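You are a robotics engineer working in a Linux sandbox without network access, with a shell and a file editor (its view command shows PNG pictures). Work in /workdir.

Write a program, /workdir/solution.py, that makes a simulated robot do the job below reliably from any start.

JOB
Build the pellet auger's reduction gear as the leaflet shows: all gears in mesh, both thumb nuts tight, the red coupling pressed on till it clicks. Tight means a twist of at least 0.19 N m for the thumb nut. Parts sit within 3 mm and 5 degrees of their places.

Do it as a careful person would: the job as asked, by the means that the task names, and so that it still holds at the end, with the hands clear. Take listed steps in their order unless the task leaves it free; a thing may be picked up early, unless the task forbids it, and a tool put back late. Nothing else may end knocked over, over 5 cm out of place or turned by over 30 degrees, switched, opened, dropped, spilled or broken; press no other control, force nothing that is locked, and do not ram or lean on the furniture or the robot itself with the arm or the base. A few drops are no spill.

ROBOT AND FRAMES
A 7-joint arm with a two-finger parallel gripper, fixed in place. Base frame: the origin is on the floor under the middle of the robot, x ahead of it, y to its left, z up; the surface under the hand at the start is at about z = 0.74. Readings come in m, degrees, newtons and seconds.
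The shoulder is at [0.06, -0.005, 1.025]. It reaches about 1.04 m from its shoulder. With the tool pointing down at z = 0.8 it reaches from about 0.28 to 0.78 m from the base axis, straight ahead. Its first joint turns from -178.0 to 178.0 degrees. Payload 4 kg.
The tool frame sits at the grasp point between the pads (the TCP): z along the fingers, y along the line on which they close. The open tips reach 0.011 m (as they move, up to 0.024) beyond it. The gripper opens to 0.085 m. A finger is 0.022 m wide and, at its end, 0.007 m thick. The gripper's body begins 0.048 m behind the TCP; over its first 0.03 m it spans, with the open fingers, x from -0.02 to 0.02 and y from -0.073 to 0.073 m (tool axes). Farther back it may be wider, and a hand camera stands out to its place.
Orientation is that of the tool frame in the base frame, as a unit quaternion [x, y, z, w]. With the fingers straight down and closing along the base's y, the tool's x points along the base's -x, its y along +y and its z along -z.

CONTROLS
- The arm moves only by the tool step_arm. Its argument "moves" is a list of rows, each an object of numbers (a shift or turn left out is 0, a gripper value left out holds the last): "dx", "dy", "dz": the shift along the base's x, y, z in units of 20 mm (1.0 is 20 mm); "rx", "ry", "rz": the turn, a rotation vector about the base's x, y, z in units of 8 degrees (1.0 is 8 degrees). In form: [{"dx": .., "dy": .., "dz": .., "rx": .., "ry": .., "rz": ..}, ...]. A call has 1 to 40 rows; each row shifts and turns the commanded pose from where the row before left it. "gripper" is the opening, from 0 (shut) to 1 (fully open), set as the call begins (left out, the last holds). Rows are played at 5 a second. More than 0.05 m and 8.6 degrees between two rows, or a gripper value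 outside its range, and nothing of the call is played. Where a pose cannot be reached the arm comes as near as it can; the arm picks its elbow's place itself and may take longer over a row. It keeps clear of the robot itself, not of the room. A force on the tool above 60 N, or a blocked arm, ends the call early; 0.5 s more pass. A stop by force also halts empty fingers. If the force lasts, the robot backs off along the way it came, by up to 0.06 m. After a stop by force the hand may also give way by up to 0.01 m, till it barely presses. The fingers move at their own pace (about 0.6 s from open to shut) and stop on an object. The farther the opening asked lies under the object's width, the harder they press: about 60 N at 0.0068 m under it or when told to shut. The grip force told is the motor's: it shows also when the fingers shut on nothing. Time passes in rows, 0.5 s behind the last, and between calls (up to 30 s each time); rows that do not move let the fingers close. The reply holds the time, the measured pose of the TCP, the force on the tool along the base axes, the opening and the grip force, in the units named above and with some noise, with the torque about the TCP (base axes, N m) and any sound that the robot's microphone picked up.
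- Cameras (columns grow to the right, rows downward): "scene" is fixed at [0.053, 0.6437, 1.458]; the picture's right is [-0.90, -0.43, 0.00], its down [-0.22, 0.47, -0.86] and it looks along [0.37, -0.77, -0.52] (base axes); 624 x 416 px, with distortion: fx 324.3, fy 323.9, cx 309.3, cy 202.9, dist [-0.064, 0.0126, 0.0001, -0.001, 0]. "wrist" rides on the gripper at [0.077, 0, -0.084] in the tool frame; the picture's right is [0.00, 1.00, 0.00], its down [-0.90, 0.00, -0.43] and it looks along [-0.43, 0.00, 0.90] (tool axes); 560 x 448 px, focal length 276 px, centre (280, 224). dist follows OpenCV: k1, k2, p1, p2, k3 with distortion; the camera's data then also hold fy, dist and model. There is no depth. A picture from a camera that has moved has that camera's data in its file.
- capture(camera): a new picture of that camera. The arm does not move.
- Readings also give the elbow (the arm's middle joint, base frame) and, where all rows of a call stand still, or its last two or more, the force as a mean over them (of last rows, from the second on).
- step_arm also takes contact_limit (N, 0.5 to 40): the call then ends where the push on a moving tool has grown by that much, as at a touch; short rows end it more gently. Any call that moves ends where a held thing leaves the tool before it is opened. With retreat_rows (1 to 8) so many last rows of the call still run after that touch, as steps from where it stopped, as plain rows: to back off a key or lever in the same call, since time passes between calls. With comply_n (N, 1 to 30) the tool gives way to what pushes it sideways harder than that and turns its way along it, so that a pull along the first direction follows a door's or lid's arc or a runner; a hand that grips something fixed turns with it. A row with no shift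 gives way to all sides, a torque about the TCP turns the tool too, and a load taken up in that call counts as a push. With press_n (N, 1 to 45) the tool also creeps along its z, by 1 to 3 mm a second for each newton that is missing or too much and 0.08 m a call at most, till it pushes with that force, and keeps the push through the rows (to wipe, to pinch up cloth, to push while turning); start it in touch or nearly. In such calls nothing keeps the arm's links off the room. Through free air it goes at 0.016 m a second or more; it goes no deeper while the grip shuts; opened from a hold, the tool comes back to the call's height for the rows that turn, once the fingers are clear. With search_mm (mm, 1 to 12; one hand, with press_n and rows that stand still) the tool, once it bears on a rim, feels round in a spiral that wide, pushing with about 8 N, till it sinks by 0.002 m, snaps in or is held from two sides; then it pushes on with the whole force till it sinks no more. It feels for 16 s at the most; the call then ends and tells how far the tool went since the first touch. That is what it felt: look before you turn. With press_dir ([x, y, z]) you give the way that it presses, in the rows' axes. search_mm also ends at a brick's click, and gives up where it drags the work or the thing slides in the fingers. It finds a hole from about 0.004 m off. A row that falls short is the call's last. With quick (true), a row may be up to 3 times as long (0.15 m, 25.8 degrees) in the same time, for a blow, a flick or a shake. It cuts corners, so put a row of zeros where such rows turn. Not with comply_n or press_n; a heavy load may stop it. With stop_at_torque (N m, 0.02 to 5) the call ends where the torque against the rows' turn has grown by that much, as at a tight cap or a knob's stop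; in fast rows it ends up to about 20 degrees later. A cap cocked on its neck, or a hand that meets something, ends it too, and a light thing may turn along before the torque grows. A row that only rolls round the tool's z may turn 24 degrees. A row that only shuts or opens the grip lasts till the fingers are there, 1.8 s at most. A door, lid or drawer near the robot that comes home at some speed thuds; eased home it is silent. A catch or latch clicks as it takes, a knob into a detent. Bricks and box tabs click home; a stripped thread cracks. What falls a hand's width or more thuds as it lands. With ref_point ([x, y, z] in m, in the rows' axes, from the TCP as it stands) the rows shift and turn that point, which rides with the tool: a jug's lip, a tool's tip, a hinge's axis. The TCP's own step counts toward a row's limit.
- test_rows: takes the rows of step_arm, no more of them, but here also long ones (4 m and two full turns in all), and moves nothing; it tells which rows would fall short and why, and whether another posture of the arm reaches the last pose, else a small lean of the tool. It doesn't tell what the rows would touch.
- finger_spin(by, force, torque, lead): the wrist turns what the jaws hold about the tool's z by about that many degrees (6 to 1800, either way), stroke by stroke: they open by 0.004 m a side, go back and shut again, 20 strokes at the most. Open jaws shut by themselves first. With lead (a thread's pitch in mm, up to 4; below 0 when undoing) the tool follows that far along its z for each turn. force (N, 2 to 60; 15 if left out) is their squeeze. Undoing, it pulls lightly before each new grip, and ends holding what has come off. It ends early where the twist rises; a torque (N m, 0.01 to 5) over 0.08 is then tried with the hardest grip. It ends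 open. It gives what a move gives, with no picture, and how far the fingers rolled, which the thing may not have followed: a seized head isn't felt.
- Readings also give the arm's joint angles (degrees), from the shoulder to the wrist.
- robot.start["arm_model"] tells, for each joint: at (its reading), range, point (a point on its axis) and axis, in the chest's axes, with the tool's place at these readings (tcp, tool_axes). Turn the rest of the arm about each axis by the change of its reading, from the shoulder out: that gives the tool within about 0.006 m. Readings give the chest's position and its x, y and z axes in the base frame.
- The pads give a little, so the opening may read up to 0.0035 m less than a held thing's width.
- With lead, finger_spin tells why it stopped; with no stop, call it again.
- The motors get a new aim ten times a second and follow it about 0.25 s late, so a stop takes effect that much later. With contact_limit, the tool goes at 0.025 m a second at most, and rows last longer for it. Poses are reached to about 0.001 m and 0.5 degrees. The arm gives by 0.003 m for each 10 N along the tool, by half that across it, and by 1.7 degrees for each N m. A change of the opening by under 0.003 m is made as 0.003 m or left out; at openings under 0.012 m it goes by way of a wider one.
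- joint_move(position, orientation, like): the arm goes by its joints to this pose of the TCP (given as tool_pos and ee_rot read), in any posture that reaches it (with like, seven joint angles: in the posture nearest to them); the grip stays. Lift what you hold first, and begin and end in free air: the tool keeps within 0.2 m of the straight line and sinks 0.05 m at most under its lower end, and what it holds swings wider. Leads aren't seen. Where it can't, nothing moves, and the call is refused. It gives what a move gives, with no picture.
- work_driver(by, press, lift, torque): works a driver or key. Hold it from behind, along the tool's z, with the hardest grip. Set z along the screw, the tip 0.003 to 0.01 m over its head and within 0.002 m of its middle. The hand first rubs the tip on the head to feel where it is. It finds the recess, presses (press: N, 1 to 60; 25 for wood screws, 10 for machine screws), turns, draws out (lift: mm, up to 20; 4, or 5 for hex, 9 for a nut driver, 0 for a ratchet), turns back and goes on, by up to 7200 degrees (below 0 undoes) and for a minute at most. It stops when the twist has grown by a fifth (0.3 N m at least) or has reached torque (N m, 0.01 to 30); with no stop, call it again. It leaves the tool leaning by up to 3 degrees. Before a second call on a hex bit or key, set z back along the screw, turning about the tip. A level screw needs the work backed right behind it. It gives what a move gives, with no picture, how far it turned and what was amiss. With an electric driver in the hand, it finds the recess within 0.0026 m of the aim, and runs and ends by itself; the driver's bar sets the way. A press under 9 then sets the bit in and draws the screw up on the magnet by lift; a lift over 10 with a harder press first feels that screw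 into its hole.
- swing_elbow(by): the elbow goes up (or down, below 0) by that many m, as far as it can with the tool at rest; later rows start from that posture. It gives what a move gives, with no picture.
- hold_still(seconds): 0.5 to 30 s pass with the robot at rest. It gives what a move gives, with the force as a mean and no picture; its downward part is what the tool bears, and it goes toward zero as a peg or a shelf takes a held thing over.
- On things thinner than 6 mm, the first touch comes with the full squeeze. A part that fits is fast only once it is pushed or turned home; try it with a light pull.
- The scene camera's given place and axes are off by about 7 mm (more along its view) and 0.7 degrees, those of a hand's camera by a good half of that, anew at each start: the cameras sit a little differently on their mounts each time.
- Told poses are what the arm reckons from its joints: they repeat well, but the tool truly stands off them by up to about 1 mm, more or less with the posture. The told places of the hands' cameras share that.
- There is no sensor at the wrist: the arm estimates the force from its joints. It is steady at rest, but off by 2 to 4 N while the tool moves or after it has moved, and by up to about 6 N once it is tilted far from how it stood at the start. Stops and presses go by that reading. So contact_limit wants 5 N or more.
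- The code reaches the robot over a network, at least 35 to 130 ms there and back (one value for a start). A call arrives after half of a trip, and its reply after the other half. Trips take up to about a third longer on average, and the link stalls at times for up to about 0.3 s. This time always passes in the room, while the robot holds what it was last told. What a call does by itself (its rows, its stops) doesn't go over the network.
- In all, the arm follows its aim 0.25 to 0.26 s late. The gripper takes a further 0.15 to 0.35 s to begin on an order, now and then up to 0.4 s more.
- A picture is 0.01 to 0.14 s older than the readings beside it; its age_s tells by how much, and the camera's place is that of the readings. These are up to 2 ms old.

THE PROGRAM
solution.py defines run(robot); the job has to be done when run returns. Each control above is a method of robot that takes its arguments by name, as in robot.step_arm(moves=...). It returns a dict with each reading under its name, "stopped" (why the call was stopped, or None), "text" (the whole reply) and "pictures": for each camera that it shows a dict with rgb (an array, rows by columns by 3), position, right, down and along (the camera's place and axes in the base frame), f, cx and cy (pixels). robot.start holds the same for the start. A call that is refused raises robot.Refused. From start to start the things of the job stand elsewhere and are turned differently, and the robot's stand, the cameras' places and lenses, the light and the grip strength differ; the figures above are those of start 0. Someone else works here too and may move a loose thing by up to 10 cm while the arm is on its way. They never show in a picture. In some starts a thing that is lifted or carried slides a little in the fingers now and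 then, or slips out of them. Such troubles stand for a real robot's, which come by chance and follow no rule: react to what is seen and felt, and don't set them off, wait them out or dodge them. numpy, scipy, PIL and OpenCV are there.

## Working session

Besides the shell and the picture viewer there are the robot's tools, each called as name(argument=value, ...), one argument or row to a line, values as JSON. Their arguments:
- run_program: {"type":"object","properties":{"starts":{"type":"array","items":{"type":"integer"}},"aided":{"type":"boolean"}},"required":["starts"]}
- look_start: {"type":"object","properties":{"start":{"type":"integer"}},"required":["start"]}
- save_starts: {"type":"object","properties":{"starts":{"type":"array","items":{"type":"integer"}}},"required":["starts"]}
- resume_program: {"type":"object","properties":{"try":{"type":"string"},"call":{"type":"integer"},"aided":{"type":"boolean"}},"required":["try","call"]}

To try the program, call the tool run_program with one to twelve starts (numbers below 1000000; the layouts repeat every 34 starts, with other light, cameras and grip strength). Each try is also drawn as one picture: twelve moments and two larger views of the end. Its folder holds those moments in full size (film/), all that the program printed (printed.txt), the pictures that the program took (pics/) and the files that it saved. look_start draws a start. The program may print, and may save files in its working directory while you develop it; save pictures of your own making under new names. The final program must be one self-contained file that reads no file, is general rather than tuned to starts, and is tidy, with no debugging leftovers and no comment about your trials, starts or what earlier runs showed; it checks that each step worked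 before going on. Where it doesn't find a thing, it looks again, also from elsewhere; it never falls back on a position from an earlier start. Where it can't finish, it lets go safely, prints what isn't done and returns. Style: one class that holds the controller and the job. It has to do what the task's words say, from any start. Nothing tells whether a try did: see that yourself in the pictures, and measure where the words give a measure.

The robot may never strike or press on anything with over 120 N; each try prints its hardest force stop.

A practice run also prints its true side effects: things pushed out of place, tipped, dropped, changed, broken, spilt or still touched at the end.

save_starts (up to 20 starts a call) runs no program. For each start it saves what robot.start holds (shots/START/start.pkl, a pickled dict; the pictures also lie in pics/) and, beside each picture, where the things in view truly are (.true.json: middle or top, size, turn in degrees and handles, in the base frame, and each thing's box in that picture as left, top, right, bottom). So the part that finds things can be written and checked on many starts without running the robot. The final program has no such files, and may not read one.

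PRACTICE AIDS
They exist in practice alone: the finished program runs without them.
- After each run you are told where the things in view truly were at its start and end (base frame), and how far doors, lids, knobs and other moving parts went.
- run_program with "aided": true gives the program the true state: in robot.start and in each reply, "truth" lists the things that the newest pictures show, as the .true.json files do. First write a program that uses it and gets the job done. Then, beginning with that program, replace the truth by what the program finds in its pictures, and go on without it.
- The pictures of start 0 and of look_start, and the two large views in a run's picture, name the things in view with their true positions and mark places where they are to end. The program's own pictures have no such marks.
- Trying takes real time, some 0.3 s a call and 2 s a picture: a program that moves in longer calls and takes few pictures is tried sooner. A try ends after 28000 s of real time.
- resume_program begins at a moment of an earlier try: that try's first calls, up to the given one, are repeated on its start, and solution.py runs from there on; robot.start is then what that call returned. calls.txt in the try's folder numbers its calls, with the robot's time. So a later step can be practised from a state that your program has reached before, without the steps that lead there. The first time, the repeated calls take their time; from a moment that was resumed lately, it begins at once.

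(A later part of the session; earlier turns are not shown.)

View /workdir/tmp/a.png

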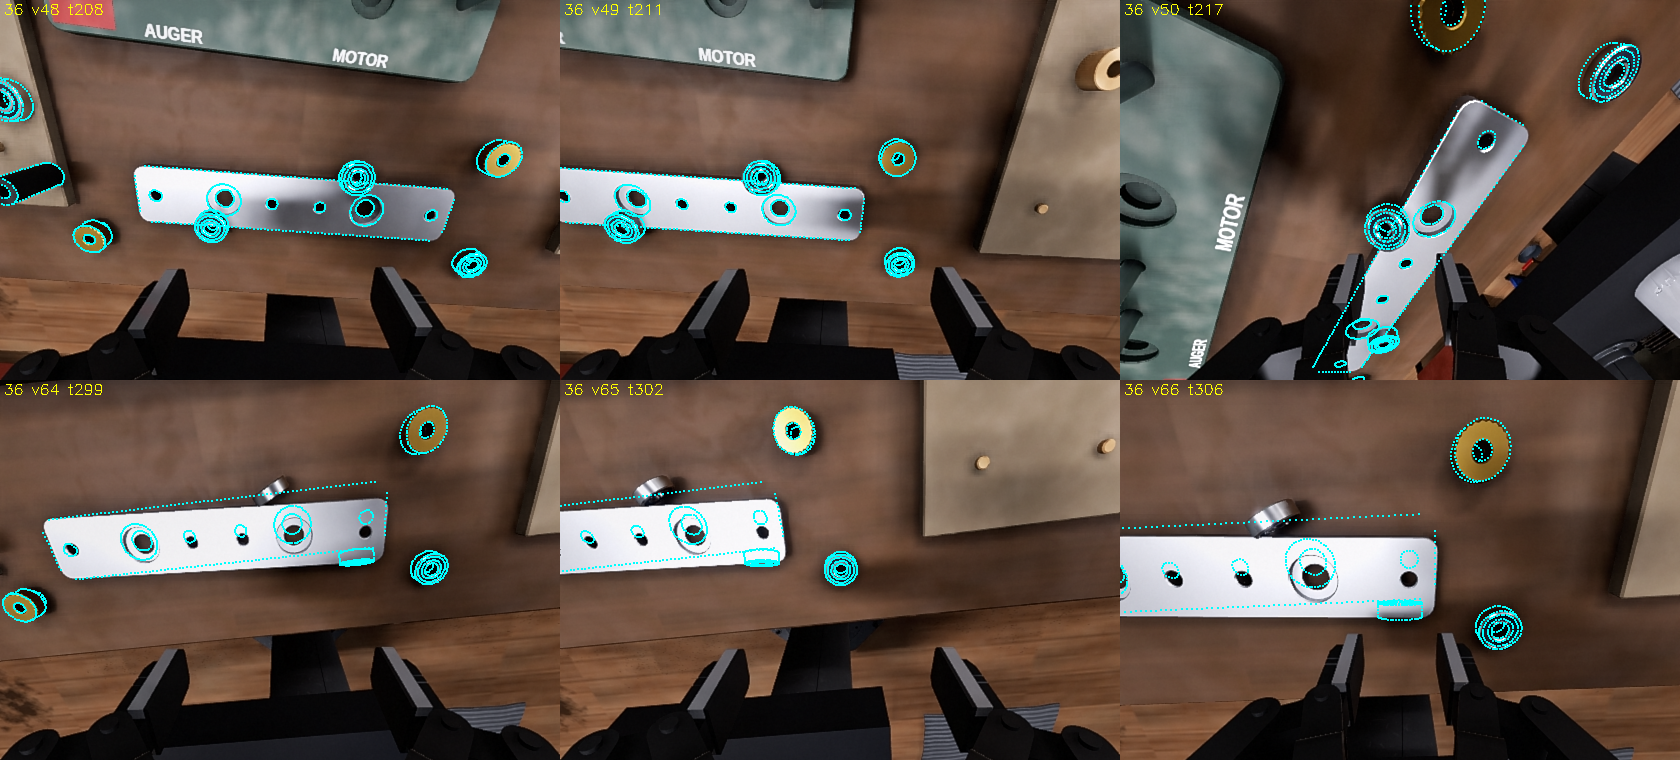

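```bash
cd /workdir && ls && wc -l src/* && cat build.sh
```

```text
__pycache__
ba.py
build.sh
collect.py
crops.py
dev.py
dv.py
e1.py
ed.py
exp.py
gear.py
geo.py
kin.py
lw.py
meas.py
mos.py
pics
pk.py
pl.py
pp.py
rect.py
runs
shots
show.sh
solution.py
src
start0
sv.py
t_board.py
t_cal.py
t_dbg.py
t_dims.py
t_find.py
t_fitparts.py
t_flank.py
t_gmm.py
t_gmm2.py
t_h0.py
t_hull.py
t_label.py
t_parts.py
t_pix.py
t_plan.py
t_side.py
t_teeth.py
t_teeth2.py
tf.sh
tmp
tr.sh
   477 src/find.py
   208 src/fit.py
   689 src/job.py
   246 src/plan.py
   322 src/shapes.py
    96 src/trace.py
  2038 total
#!/bin/bash
# build.sh [dev N | final]
cd /workdir; cat src/shapes.py src/fit.py src/find.py src/plan.py src/job.py > gear.py
if [ "$1" = dev ]; then (echo "import os; os.environ['OMP_NUM_THREADS']=os.environ['OPENBLAS_NUM_THREADS']='1'"; cat gear.py src/trace.py $3; echo "DEV_STEPS=${2:-0}") > solution.py; fi
if [ "$1" = final ]; then cp gear.py solution.py; fi
```

```bash
cd /workdir && cat src/shapes.py
```

```text
"""Builds the pellet auger's reduction gear with a wrist camera and a two-finger gripper."""
from collections import Counter
from functools import lru_cache, partial
from itertools import product
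from operator import itemgetter
from types import SimpleNamespace as Record

import cv2
import numpy as np
from scipy import ndimage
from scipy.spatial.transform import Rotation

MM = 0.001
UP = np.array([0.0, 0.0, 1.0])
TABLE = 0.740
CORNERS = np.array(list(product((-1, 1), repeat=3)))
FIRST = itemgetter(0)

# ------------------------------------------------------------------------------------------------
# Shapes. Sizes are in mm; z runs up from the underside of a thing as it sits when fitted.
# ------------------------------------------------------------------------------------------------

# Round things: a first point (r, z), then (r, z, material of the stretch that ends there).
PROFILES = {
    'bearing': [(5.2, 0), (7.6, 0, 'steel'), (10.5, 0, 'black'), (12.8, 0, 'steel'),
                (12.8, 8, 'steel'), (10.5, 8, 'steel'), (7.6, 8, 'black'), (5.2, 8, 'steel'),
                (5.2, 0, 'bore')],
    'pin': [(0, 0), (2.6, 0, 'steel'), (3.9, 1.5, 'steel'), (3.9, 55.5, 'steel'),
            (2.6, 57, 'steel'), (0, 57, 'steel')],
    'short spacer': [(4.3, 0), (7.4, 0, 'brass'), (7.4, 13, 'brass'), (4.3, 13, 'brass'),
                     (4.3, 0, 'bore')],
    'long spacer': [(4.5, 0), (8.8, 0, 'black'), (8.8, 41, 'black'), (4.5, 41, 'black'),
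                    (4.5, 0, 'bore')],
    'wheel': [(0, 0), (3.5, 0, 'steel'), (4.85, 1.5, 'steel'), (4.85, 9, 'steel'),
              (27, 9, 'brass'), (27, 19.5, 'brass'), (6.75, 19.5, 'brass'), (6.75, 44, 'steel'),
              (4.85, 44, 'steel'), (4.85, 75, 'steel'), (3.5, 76.5, 'steel'), (0, 76.5, 'steel')],
    'double gear': [(4.2, 0), (11.2, 0, 'nylon'), (11.2, 14.5, 'nylon'), (27, 14.5, 'nylon'),
                    (27, 25.5, 'nylon'), (7.2, 25.5, 'nylon'), (7.2, 27, 'nylon'),
                    (4.2, 27, 'nylon'), (4.2, 0, 'bore')],
    'pinion': [(0, 0), (3.5, 0, 'steel'), (4.85, 1.5, 'steel'), (4.85, 7.5, 'steel'),
               (7, 7.5, 'steel'), (7, 31, 'steel'), (11.2, 31, 'black'), (11.2, 45, 'black'),
               (4.85, 45, 'black'), (4.85, 68.5, 'steel'), (3.5, 70, 'steel'), (0, 70, 'steel')],
    'nut': [(4.3, 0), (7.4, 0, 'brass'), (7.4, 7, 'brass'), (12.4, 7, 'brass'),
            (12.4, 17, 'brass'), (4.3, 17, 'brass'), (4.3, 0, 'bore')],
    'coupling': [(0, 16), (5.2, 16, 'bore'), (5.2, 0, 'bore'), (12.4, 0, 'red'), (12.4, 15, 'red'),
                 (12.4, 20, 'black'), (12.4, 24, 'red'), (0, 24, 'red')],
    'stud': [(0, 0), (4, 0, 'steel'), (4, 63, 'steel'), (0, 63, 'steel')],
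    'pin holder': [(4.3, 0), (11, 0, 'wood'), (11, 14, 'wood'), (4.3, 14, 'wood'),
                   (4.3, 0, 'bore')],
    'shaft holder': [(5, 0), (12, 0, 'wood'), (12, 11, 'wood'), (5, 11, 'wood'), (5, 0, 'bore')],
    'peg': [(0, 0), (3.2, 0, 'wood'), (3.2, 10, 'wood'), (0, 10, 'wood')],
}
# Toothed rims, by the radius that stands for them in a profile: teeth, root and tip radius.
TEETH = {27: (27, 24.5, 29), 11.2: (11, 8.5, 13)}
# The rim of each gear whose teeth are fitted: its radius, and the heights of its two faces.
RIMS = {'wheel': (27, 9, 19.5), 'double gear': (27, 14.5, 25.5), 'pinion': (11.2, 31, 45)}
# Flat things: half length, half width, height, corner radius, material, holes as (x, r, z).
SLABS = {
    'base': (132, 40, 16, 9, 'green', [(x, r, z) for s in (-1, 1) for x, r, z in (
        (s * 57.5, 13.4, 16), (s * 19.2, 4.3, 16))]),
    'plate': (125, 23, 10, 7, 'steel', [(x, r, z) for s in (-1, 1) for x, r, z in (
        (s * 57.5, 13.3, 10), (s * 57.5, 7.3, 5), (s * 19.2, 4.3, 10), (s * 111, 4.75, 10))]),
    'label': (18, 9, 0.2, 1, 'red', []),
    'board': (115, 140, 12, 0, 'board', []),
    'sheet': (225, 165, 1, 0, 'print', []),
}


def unit(v):
    return v / (np.linalg.norm(v, axis=-1, keepdims=True) + 1e-12)


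def turn(axis, degrees):
    """The matrix of a turn about the x, y or z axis."""
    i, j = {'x': (1, 2), 'y': (2, 0), 'z': (0, 1)}[axis]
    c, s, matrix = np.cos(np.radians(degrees)), np.sin(np.radians(degrees)), np.eye(3)
    matrix[i, i], matrix[i, j], matrix[j, i], matrix[j, j] = c, -s, s, c
    return matrix


def heading(v):
    return np.degrees(np.arctan2(v[1], v[0]))


def angle(a, b):
    return np.degrees(np.arccos(np.clip(unit(a) @ unit(b), -1, 1)))


def thing(kind, place, axes=np.eye(3)):
    """A thing whose underside's middle is at place; the third of its axes is its own up."""
    return Record(kind=kind, p=np.array(place, float), R=np.array(axes, float))


def local(item, x, y, z):
    """The point of a thing at x, y, z mm in its own frame."""
    return item.p + item.R @ np.array([x, y, z]) * MM


@lru_cache(None)
def stretches(kind):
    """Rows r0, z0, r1, z1 (m) of a round thing's profile."""
    corners = np.array([point[:2] for point in PROFILES[kind]], float) * MM
    return np.hstack([corners[:-1], corners[1:]])


@lru_cache(None)
def height(kind):
    return SLABS[kind][2] * MM if kind in SLABS else stretches(kind)[:, 1::2].max()


@lru_cache(None)
def half_size(kind):
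    """Half the sides (m) of the box round a thing."""
    if kind in SLABS:
        return np.array([SLABS[kind][0] * MM, SLABS[kind][1] * MM, height(kind) / 2])
    radius = TEETH[RIMS[kind][0]][2] * MM if kind in RIMS else stretches(kind)[:, 0].max()
    return np.array([radius, radius, height(kind) / 2])


def middle(item):
    return item.p + item.R[:, 2] * height(item.kind) / 2


def enter_box(half, origins, rays):
    """The length at which rays enter a box round the origin, and the axis that they cross."""
    rays = np.where(abs(rays) < 1e-9, 1e-9, rays)
    a, b = (-half - origins) / rays, (half - origins) / rays
    near, far = np.minimum(a, b), np.maximum(a, b).min(1)
    length = near.max(1)
    return np.where((length < far) & (length > 0), length, np.inf), near.argmax(1)


def cast(kind, eye, rays):
    """Where rays, in a thing's own frame, first meet it: their length, the stretch, its normal."""
    if kind in SLABS:
        length, axis = enter_box(half_size(kind), eye - UP * height(kind) / 2, rays)
        return length, 0 * axis, -np.eye(3)[axis] * np.sign(rays)
    r0, z0, r1, z1 = stretches(kind).T[:, :, None]
    (ox, oy, oz), (dx, dy, dz) = eye, rays.T
    a, b, c = dx * dx + dy * dy + 1e-12, ox * dx + oy * dy, ox * ox + oy * oy
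    taper = (r1 - r0) / np.where(z0 == z1, np.inf, z1 - z0)
    start, growth = r0 + taper * (oz - z0), taper * dz
    with np.errstate(invalid='ignore', divide='ignore'):
        flat = (z0 - oz) / dz
        rr = c + flat * (2 * b + a * flat)
        on_face = (z0 == z1) & (rr >= np.minimum(r0, r1) ** 2) & (rr <= np.maximum(r0, r1) ** 2)
        a, b, c = a - growth * growth, b - start * growth, c - start * start
        wall = (-b - np.sign(z1 - z0) * np.sqrt(b * b - a * c)) / a
        z = oz + wall * dz
        on_wall = (z0 != z1) & (z >= np.minimum(z0, z1)) & (z <= np.maximum(z0, z1))
    lengths = np.where(on_face, flat, np.where(on_wall, wall, np.inf))
    lengths[lengths <= 0] = np.inf
    length, stretch = lengths.min(0), lengths.argmin(0)
    outward = unit((eye + rays * np.minimum(length, 9)[:, None]) * [1, 1, 0])
    return length, stretch, unit(outward * (z1 - z0)[stretch] + UP * (r0 - r1)[stretch])


def circle(r, z, step, x=0.0):
    around = np.linspace(0, 2 * np.pi, max(8, int(2 * np.pi * r / step)), endpoint=False)
    c, s, zero = np.cos(around), np.sin(around), 0 * around
    return np.c_[x + r * c, r * s, z + zero, -s, c, zero]


def line(a, b, step):
    a, b = np.array(a, float), np.array(b, float)
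    count = max(1, int(round(np.linalg.norm(b - a) / step)))
    share = (np.arange(count)[:, None] + 0.5) / count
    return np.c_[a + share * (b - a), np.tile(unit(b - a), (count, 1))]


@lru_cache(None)
def creases(kind, step):
    """Points and directions (rows of six, m) along the edges that are fixed on a thing."""
    if kind in SLABS:
        x, y, z, corner, _, holes = SLABS[kind]
        rows = [line((corner - x, side, z), (x - corner, side, z), 2 * step) for side in (-y, y)]
        rows += [line((end, corner - y, z), (end, y - corner, z), 2 * step) for end in (-x, x)]
        rows += [circle(r, level, step, place) for place, r, level in holes]
    else:
        corners = sorted({point[:2] for point in PROFILES[kind] if point[0] > 0})
        rows = [circle(r, z, step) for r, z in corners if r not in TEETH]
    return np.vstack(rows) * [MM, MM, MM, 1, 1, 1]


@lru_cache(None)
def flanks(kind, z):
    """Rows like creases along the flanks of a gear's teeth, on its face at height z."""
    count, root, tip = TEETH[RIMS[kind][0]]
    tooth = np.vstack([line((root + 0.4, side * 2.0, z), (tip - 0.4, side * 0.7, z), 1.8)
                       for side in (-1, 1)]).reshape(-1, 3)
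    rows = np.vstack([tooth @ turn('z', 360 * k / count).T for k in range(count)])
    return rows.reshape(-1, 6) * [MM, MM, MM, 1, 1, 1]


def outline(kind, eye, step, teeth=True):
    """The edges of a thing that an eye (in the thing's frame) sees, as rows like creases."""
    rows = [creases(kind, step)]
    if kind in SLABS:
        return rows[0]
    away, distance = np.hypot(*eye[:2]), np.linalg.norm(eye)
    for r, z0, r1, z1 in stretches(kind):
        if z1 > z0 and r1 == r and away > 2 * r:
            r += MM * (round(r / MM, 2) in TEETH)
            for around in np.arctan2(eye[1], eye[0]) + np.arccos(r / away) * np.array([-1, 1]):
                x, y = r * np.cos(around), r * np.sin(around)
                rows.append(line((x, y, z0), (x, y, z1), step * MM * distance / away))
    if teeth and kind in RIMS:
        rows.append(flanks(kind, RIMS[kind][1 + int(eye[2] > RIMS[kind][1] * MM)]))
    rows = np.vstack(rows)
    return rows[cast(kind, eye, rows[:, :3] - eye)[0] > 1 - 0.6 * MM / distance]


def pieces_of(item):
    """A thing, and for the base its label and two studs as well."""
    fixed = (('label', -110, -27.5), ('stud', -111, 0), ('stud', 111, 0)) * (item.kind == 'base')
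    return [item] + [thing(kind, local(item, x, y, 16), item.R) for kind, x, y in fixed]


def hidden(points, eye, items):
    """Which points have one of the things between them and the eye."""
    out = np.zeros(len(points), bool)
    for item in items:
        length = cast(item.kind, (eye - item.p) @ item.R, (points - eye) @ item.R)[0]
        out |= length < 1 - MM / np.linalg.norm(points - eye, axis=1)
    return out


def box_skin(low, high, step):
    """Points on the faces of a box."""
    grid = np.stack(np.meshgrid(*[np.linspace(a, b, int(np.ceil((b - a) / step)) + 1)
                                  for a, b in zip(low, high)]), -1).reshape(-1, 3)
    return grid[((grid == low) | (grid == high)).any(1)]


@lru_cache(None)
def skin(kind):
    """Points all over a thing, in its own frame; a toothed rim counts as full."""
    if kind in SLABS:
        return box_skin(half_size(kind) * [-1, -1, 0], half_size(kind) * [1, 1, 2], 2 * MM)
    corners = [(TEETH[r][2] if r in TEETH else r, z) for r, z, *_ in PROFILES[kind]]
    rings = [np.linspace(a, b, int(np.hypot(*np.subtract(a, b)) / 2) + 2)
             for a, b in zip(corners, corners[1:])]
    return np.vstack([circle(r, z, 2)[:, :3] for r, z in np.vstack(rings)]) * MM


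def spread(item, points):
    """Points of a thing's or the tool's own frame, in the frame that it stands in."""
    return item.p + points @ item.R.T


def patch(centre, half, step, leaflet=None):
    """A square piece of the ground plan in cells, rows along y.

    free tells where things may stand: not on the robot's stand, nor in or behind the leaflet.
    top is the height of the table and the leaflet.
    """
    corner, cells = np.array(centre[:2]) - half, int(2 * half / step) + 1
    places = (corner + np.indices((cells, cells)).T * step).astype('f4')
    free, top = np.linalg.norm(places, axis=2) > 0.22, np.full((cells, cells), TABLE, 'f4')
    if leaflet:
        along, back = np.moveaxis((places - leaflet.p[:2]) @ leaflet.R[:2, :2], 2, 0)
        aside = abs(along) - leaflet.length / 2
        free &= (back < -0.004) | (aside > 0.01 + back / 2)
        top += (aside < 0.012) * np.clip((back + 0.008) * 1.7, 0, 0.275)
    return Record(corner=corner, step=step, cells=cells, free=free, top=top)


def cell(area, points):
    """The rows and columns of an area's cells that points lie over."""
    index = np.clip((points[..., :2] - area.corner) / area.step + 0.5, 0, area.cells - 1).astype(int)
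    return index[..., 1], index[..., 0]


def relief(area, items, margin):
    """An area with things standing on it.

    top holds their heights, spread sideways by a margin; floor those of the table and boards.
    """
    top, floor = area.top.copy(), np.full_like(area.top, TABLE)
    for piece in [piece for item in items for piece in pieces_of(item)]:
        points = spread(piece, skin(piece.kind))
        np.maximum.at(top, cell(area, points), points[:, 2].astype('f4'))
        if piece.kind == 'board':
            corners = spread(piece, CORNERS * (half_size('board') - 0.003))
            corners = cv2.convexHull(np.c_[cell(area, corners)[::-1]].astype('i4'))
            cv2.fillConvexPoly(floor, corners, piece.p[2] + height('board'))
    wide = 2 * round(margin / area.step) + 1
    return Record(**{**vars(area), 'top': cv2.dilate(top, np.ones((wide, wide))), 'floor': floor})


def clash(ground, points):
    """How far points would have to rise to be clear of a relief; below 0 if they are."""
    return float((ground.top[cell(ground, points)] - points[:, 2]).max())


def hull(area, items, leaflet, margin):
    """The cells of an area that lie among things and the leaflet's foot, or within a margin."""
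    points = [spread(item, CORNERS * half_size(item.kind)) for item in items]
    if leaflet:
        points.append(spread(leaflet, CORNERS * [leaflet.length / 2, 0, 0]))
    points = (np.vstack(points)[:, :2] - area.corner) / area.step
    outside = np.ones(area.free.shape, 'u1')
    cv2.fillConvexPoly(outside, cv2.convexHull(points.round().astype('i4')), 0)
    return cv2.distanceTransform(outside, cv2.DIST_L2, 5) <= margin / area.step


def finger_reach(opening):
    """How far the finger tips stand beyond the tool's centre point."""
    return np.sqrt(0.0575 ** 2 - (opening / 2 - 0.0057) ** 2) - 0.033


def hand_boxes(opening):
    """The hand as boxes in the tool frame: rows of the lowest, then the highest corner."""
    y, z = opening / 2 / MM, finger_reach(opening) / MM
    finger = [(11, y, y + 7, z - 40, z), (8.5, y + 7, y + 13, z - 50, z - 9),
              (13.5, y + 5, y + 32, z - 60, z - 45), (19.5, y / 2, y + 12, -66, z - 47),
              (14, 20, 58 + y * 0.36, -80, z - 55)]
    rows = [(-x, min(s * y0, s * y1), z0, x, max(s * y0, s * y1), z1)
            for x, y0, y1, z0, z1 in finger for s in (-1, 1)]
    rows += [(-38, -45, -150, 38, 45, -62), (30, -46, -125, 98, 46, -74),
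             (-47, -47, -330, 47, 47, -150)]
    return np.array(rows) * MM
```

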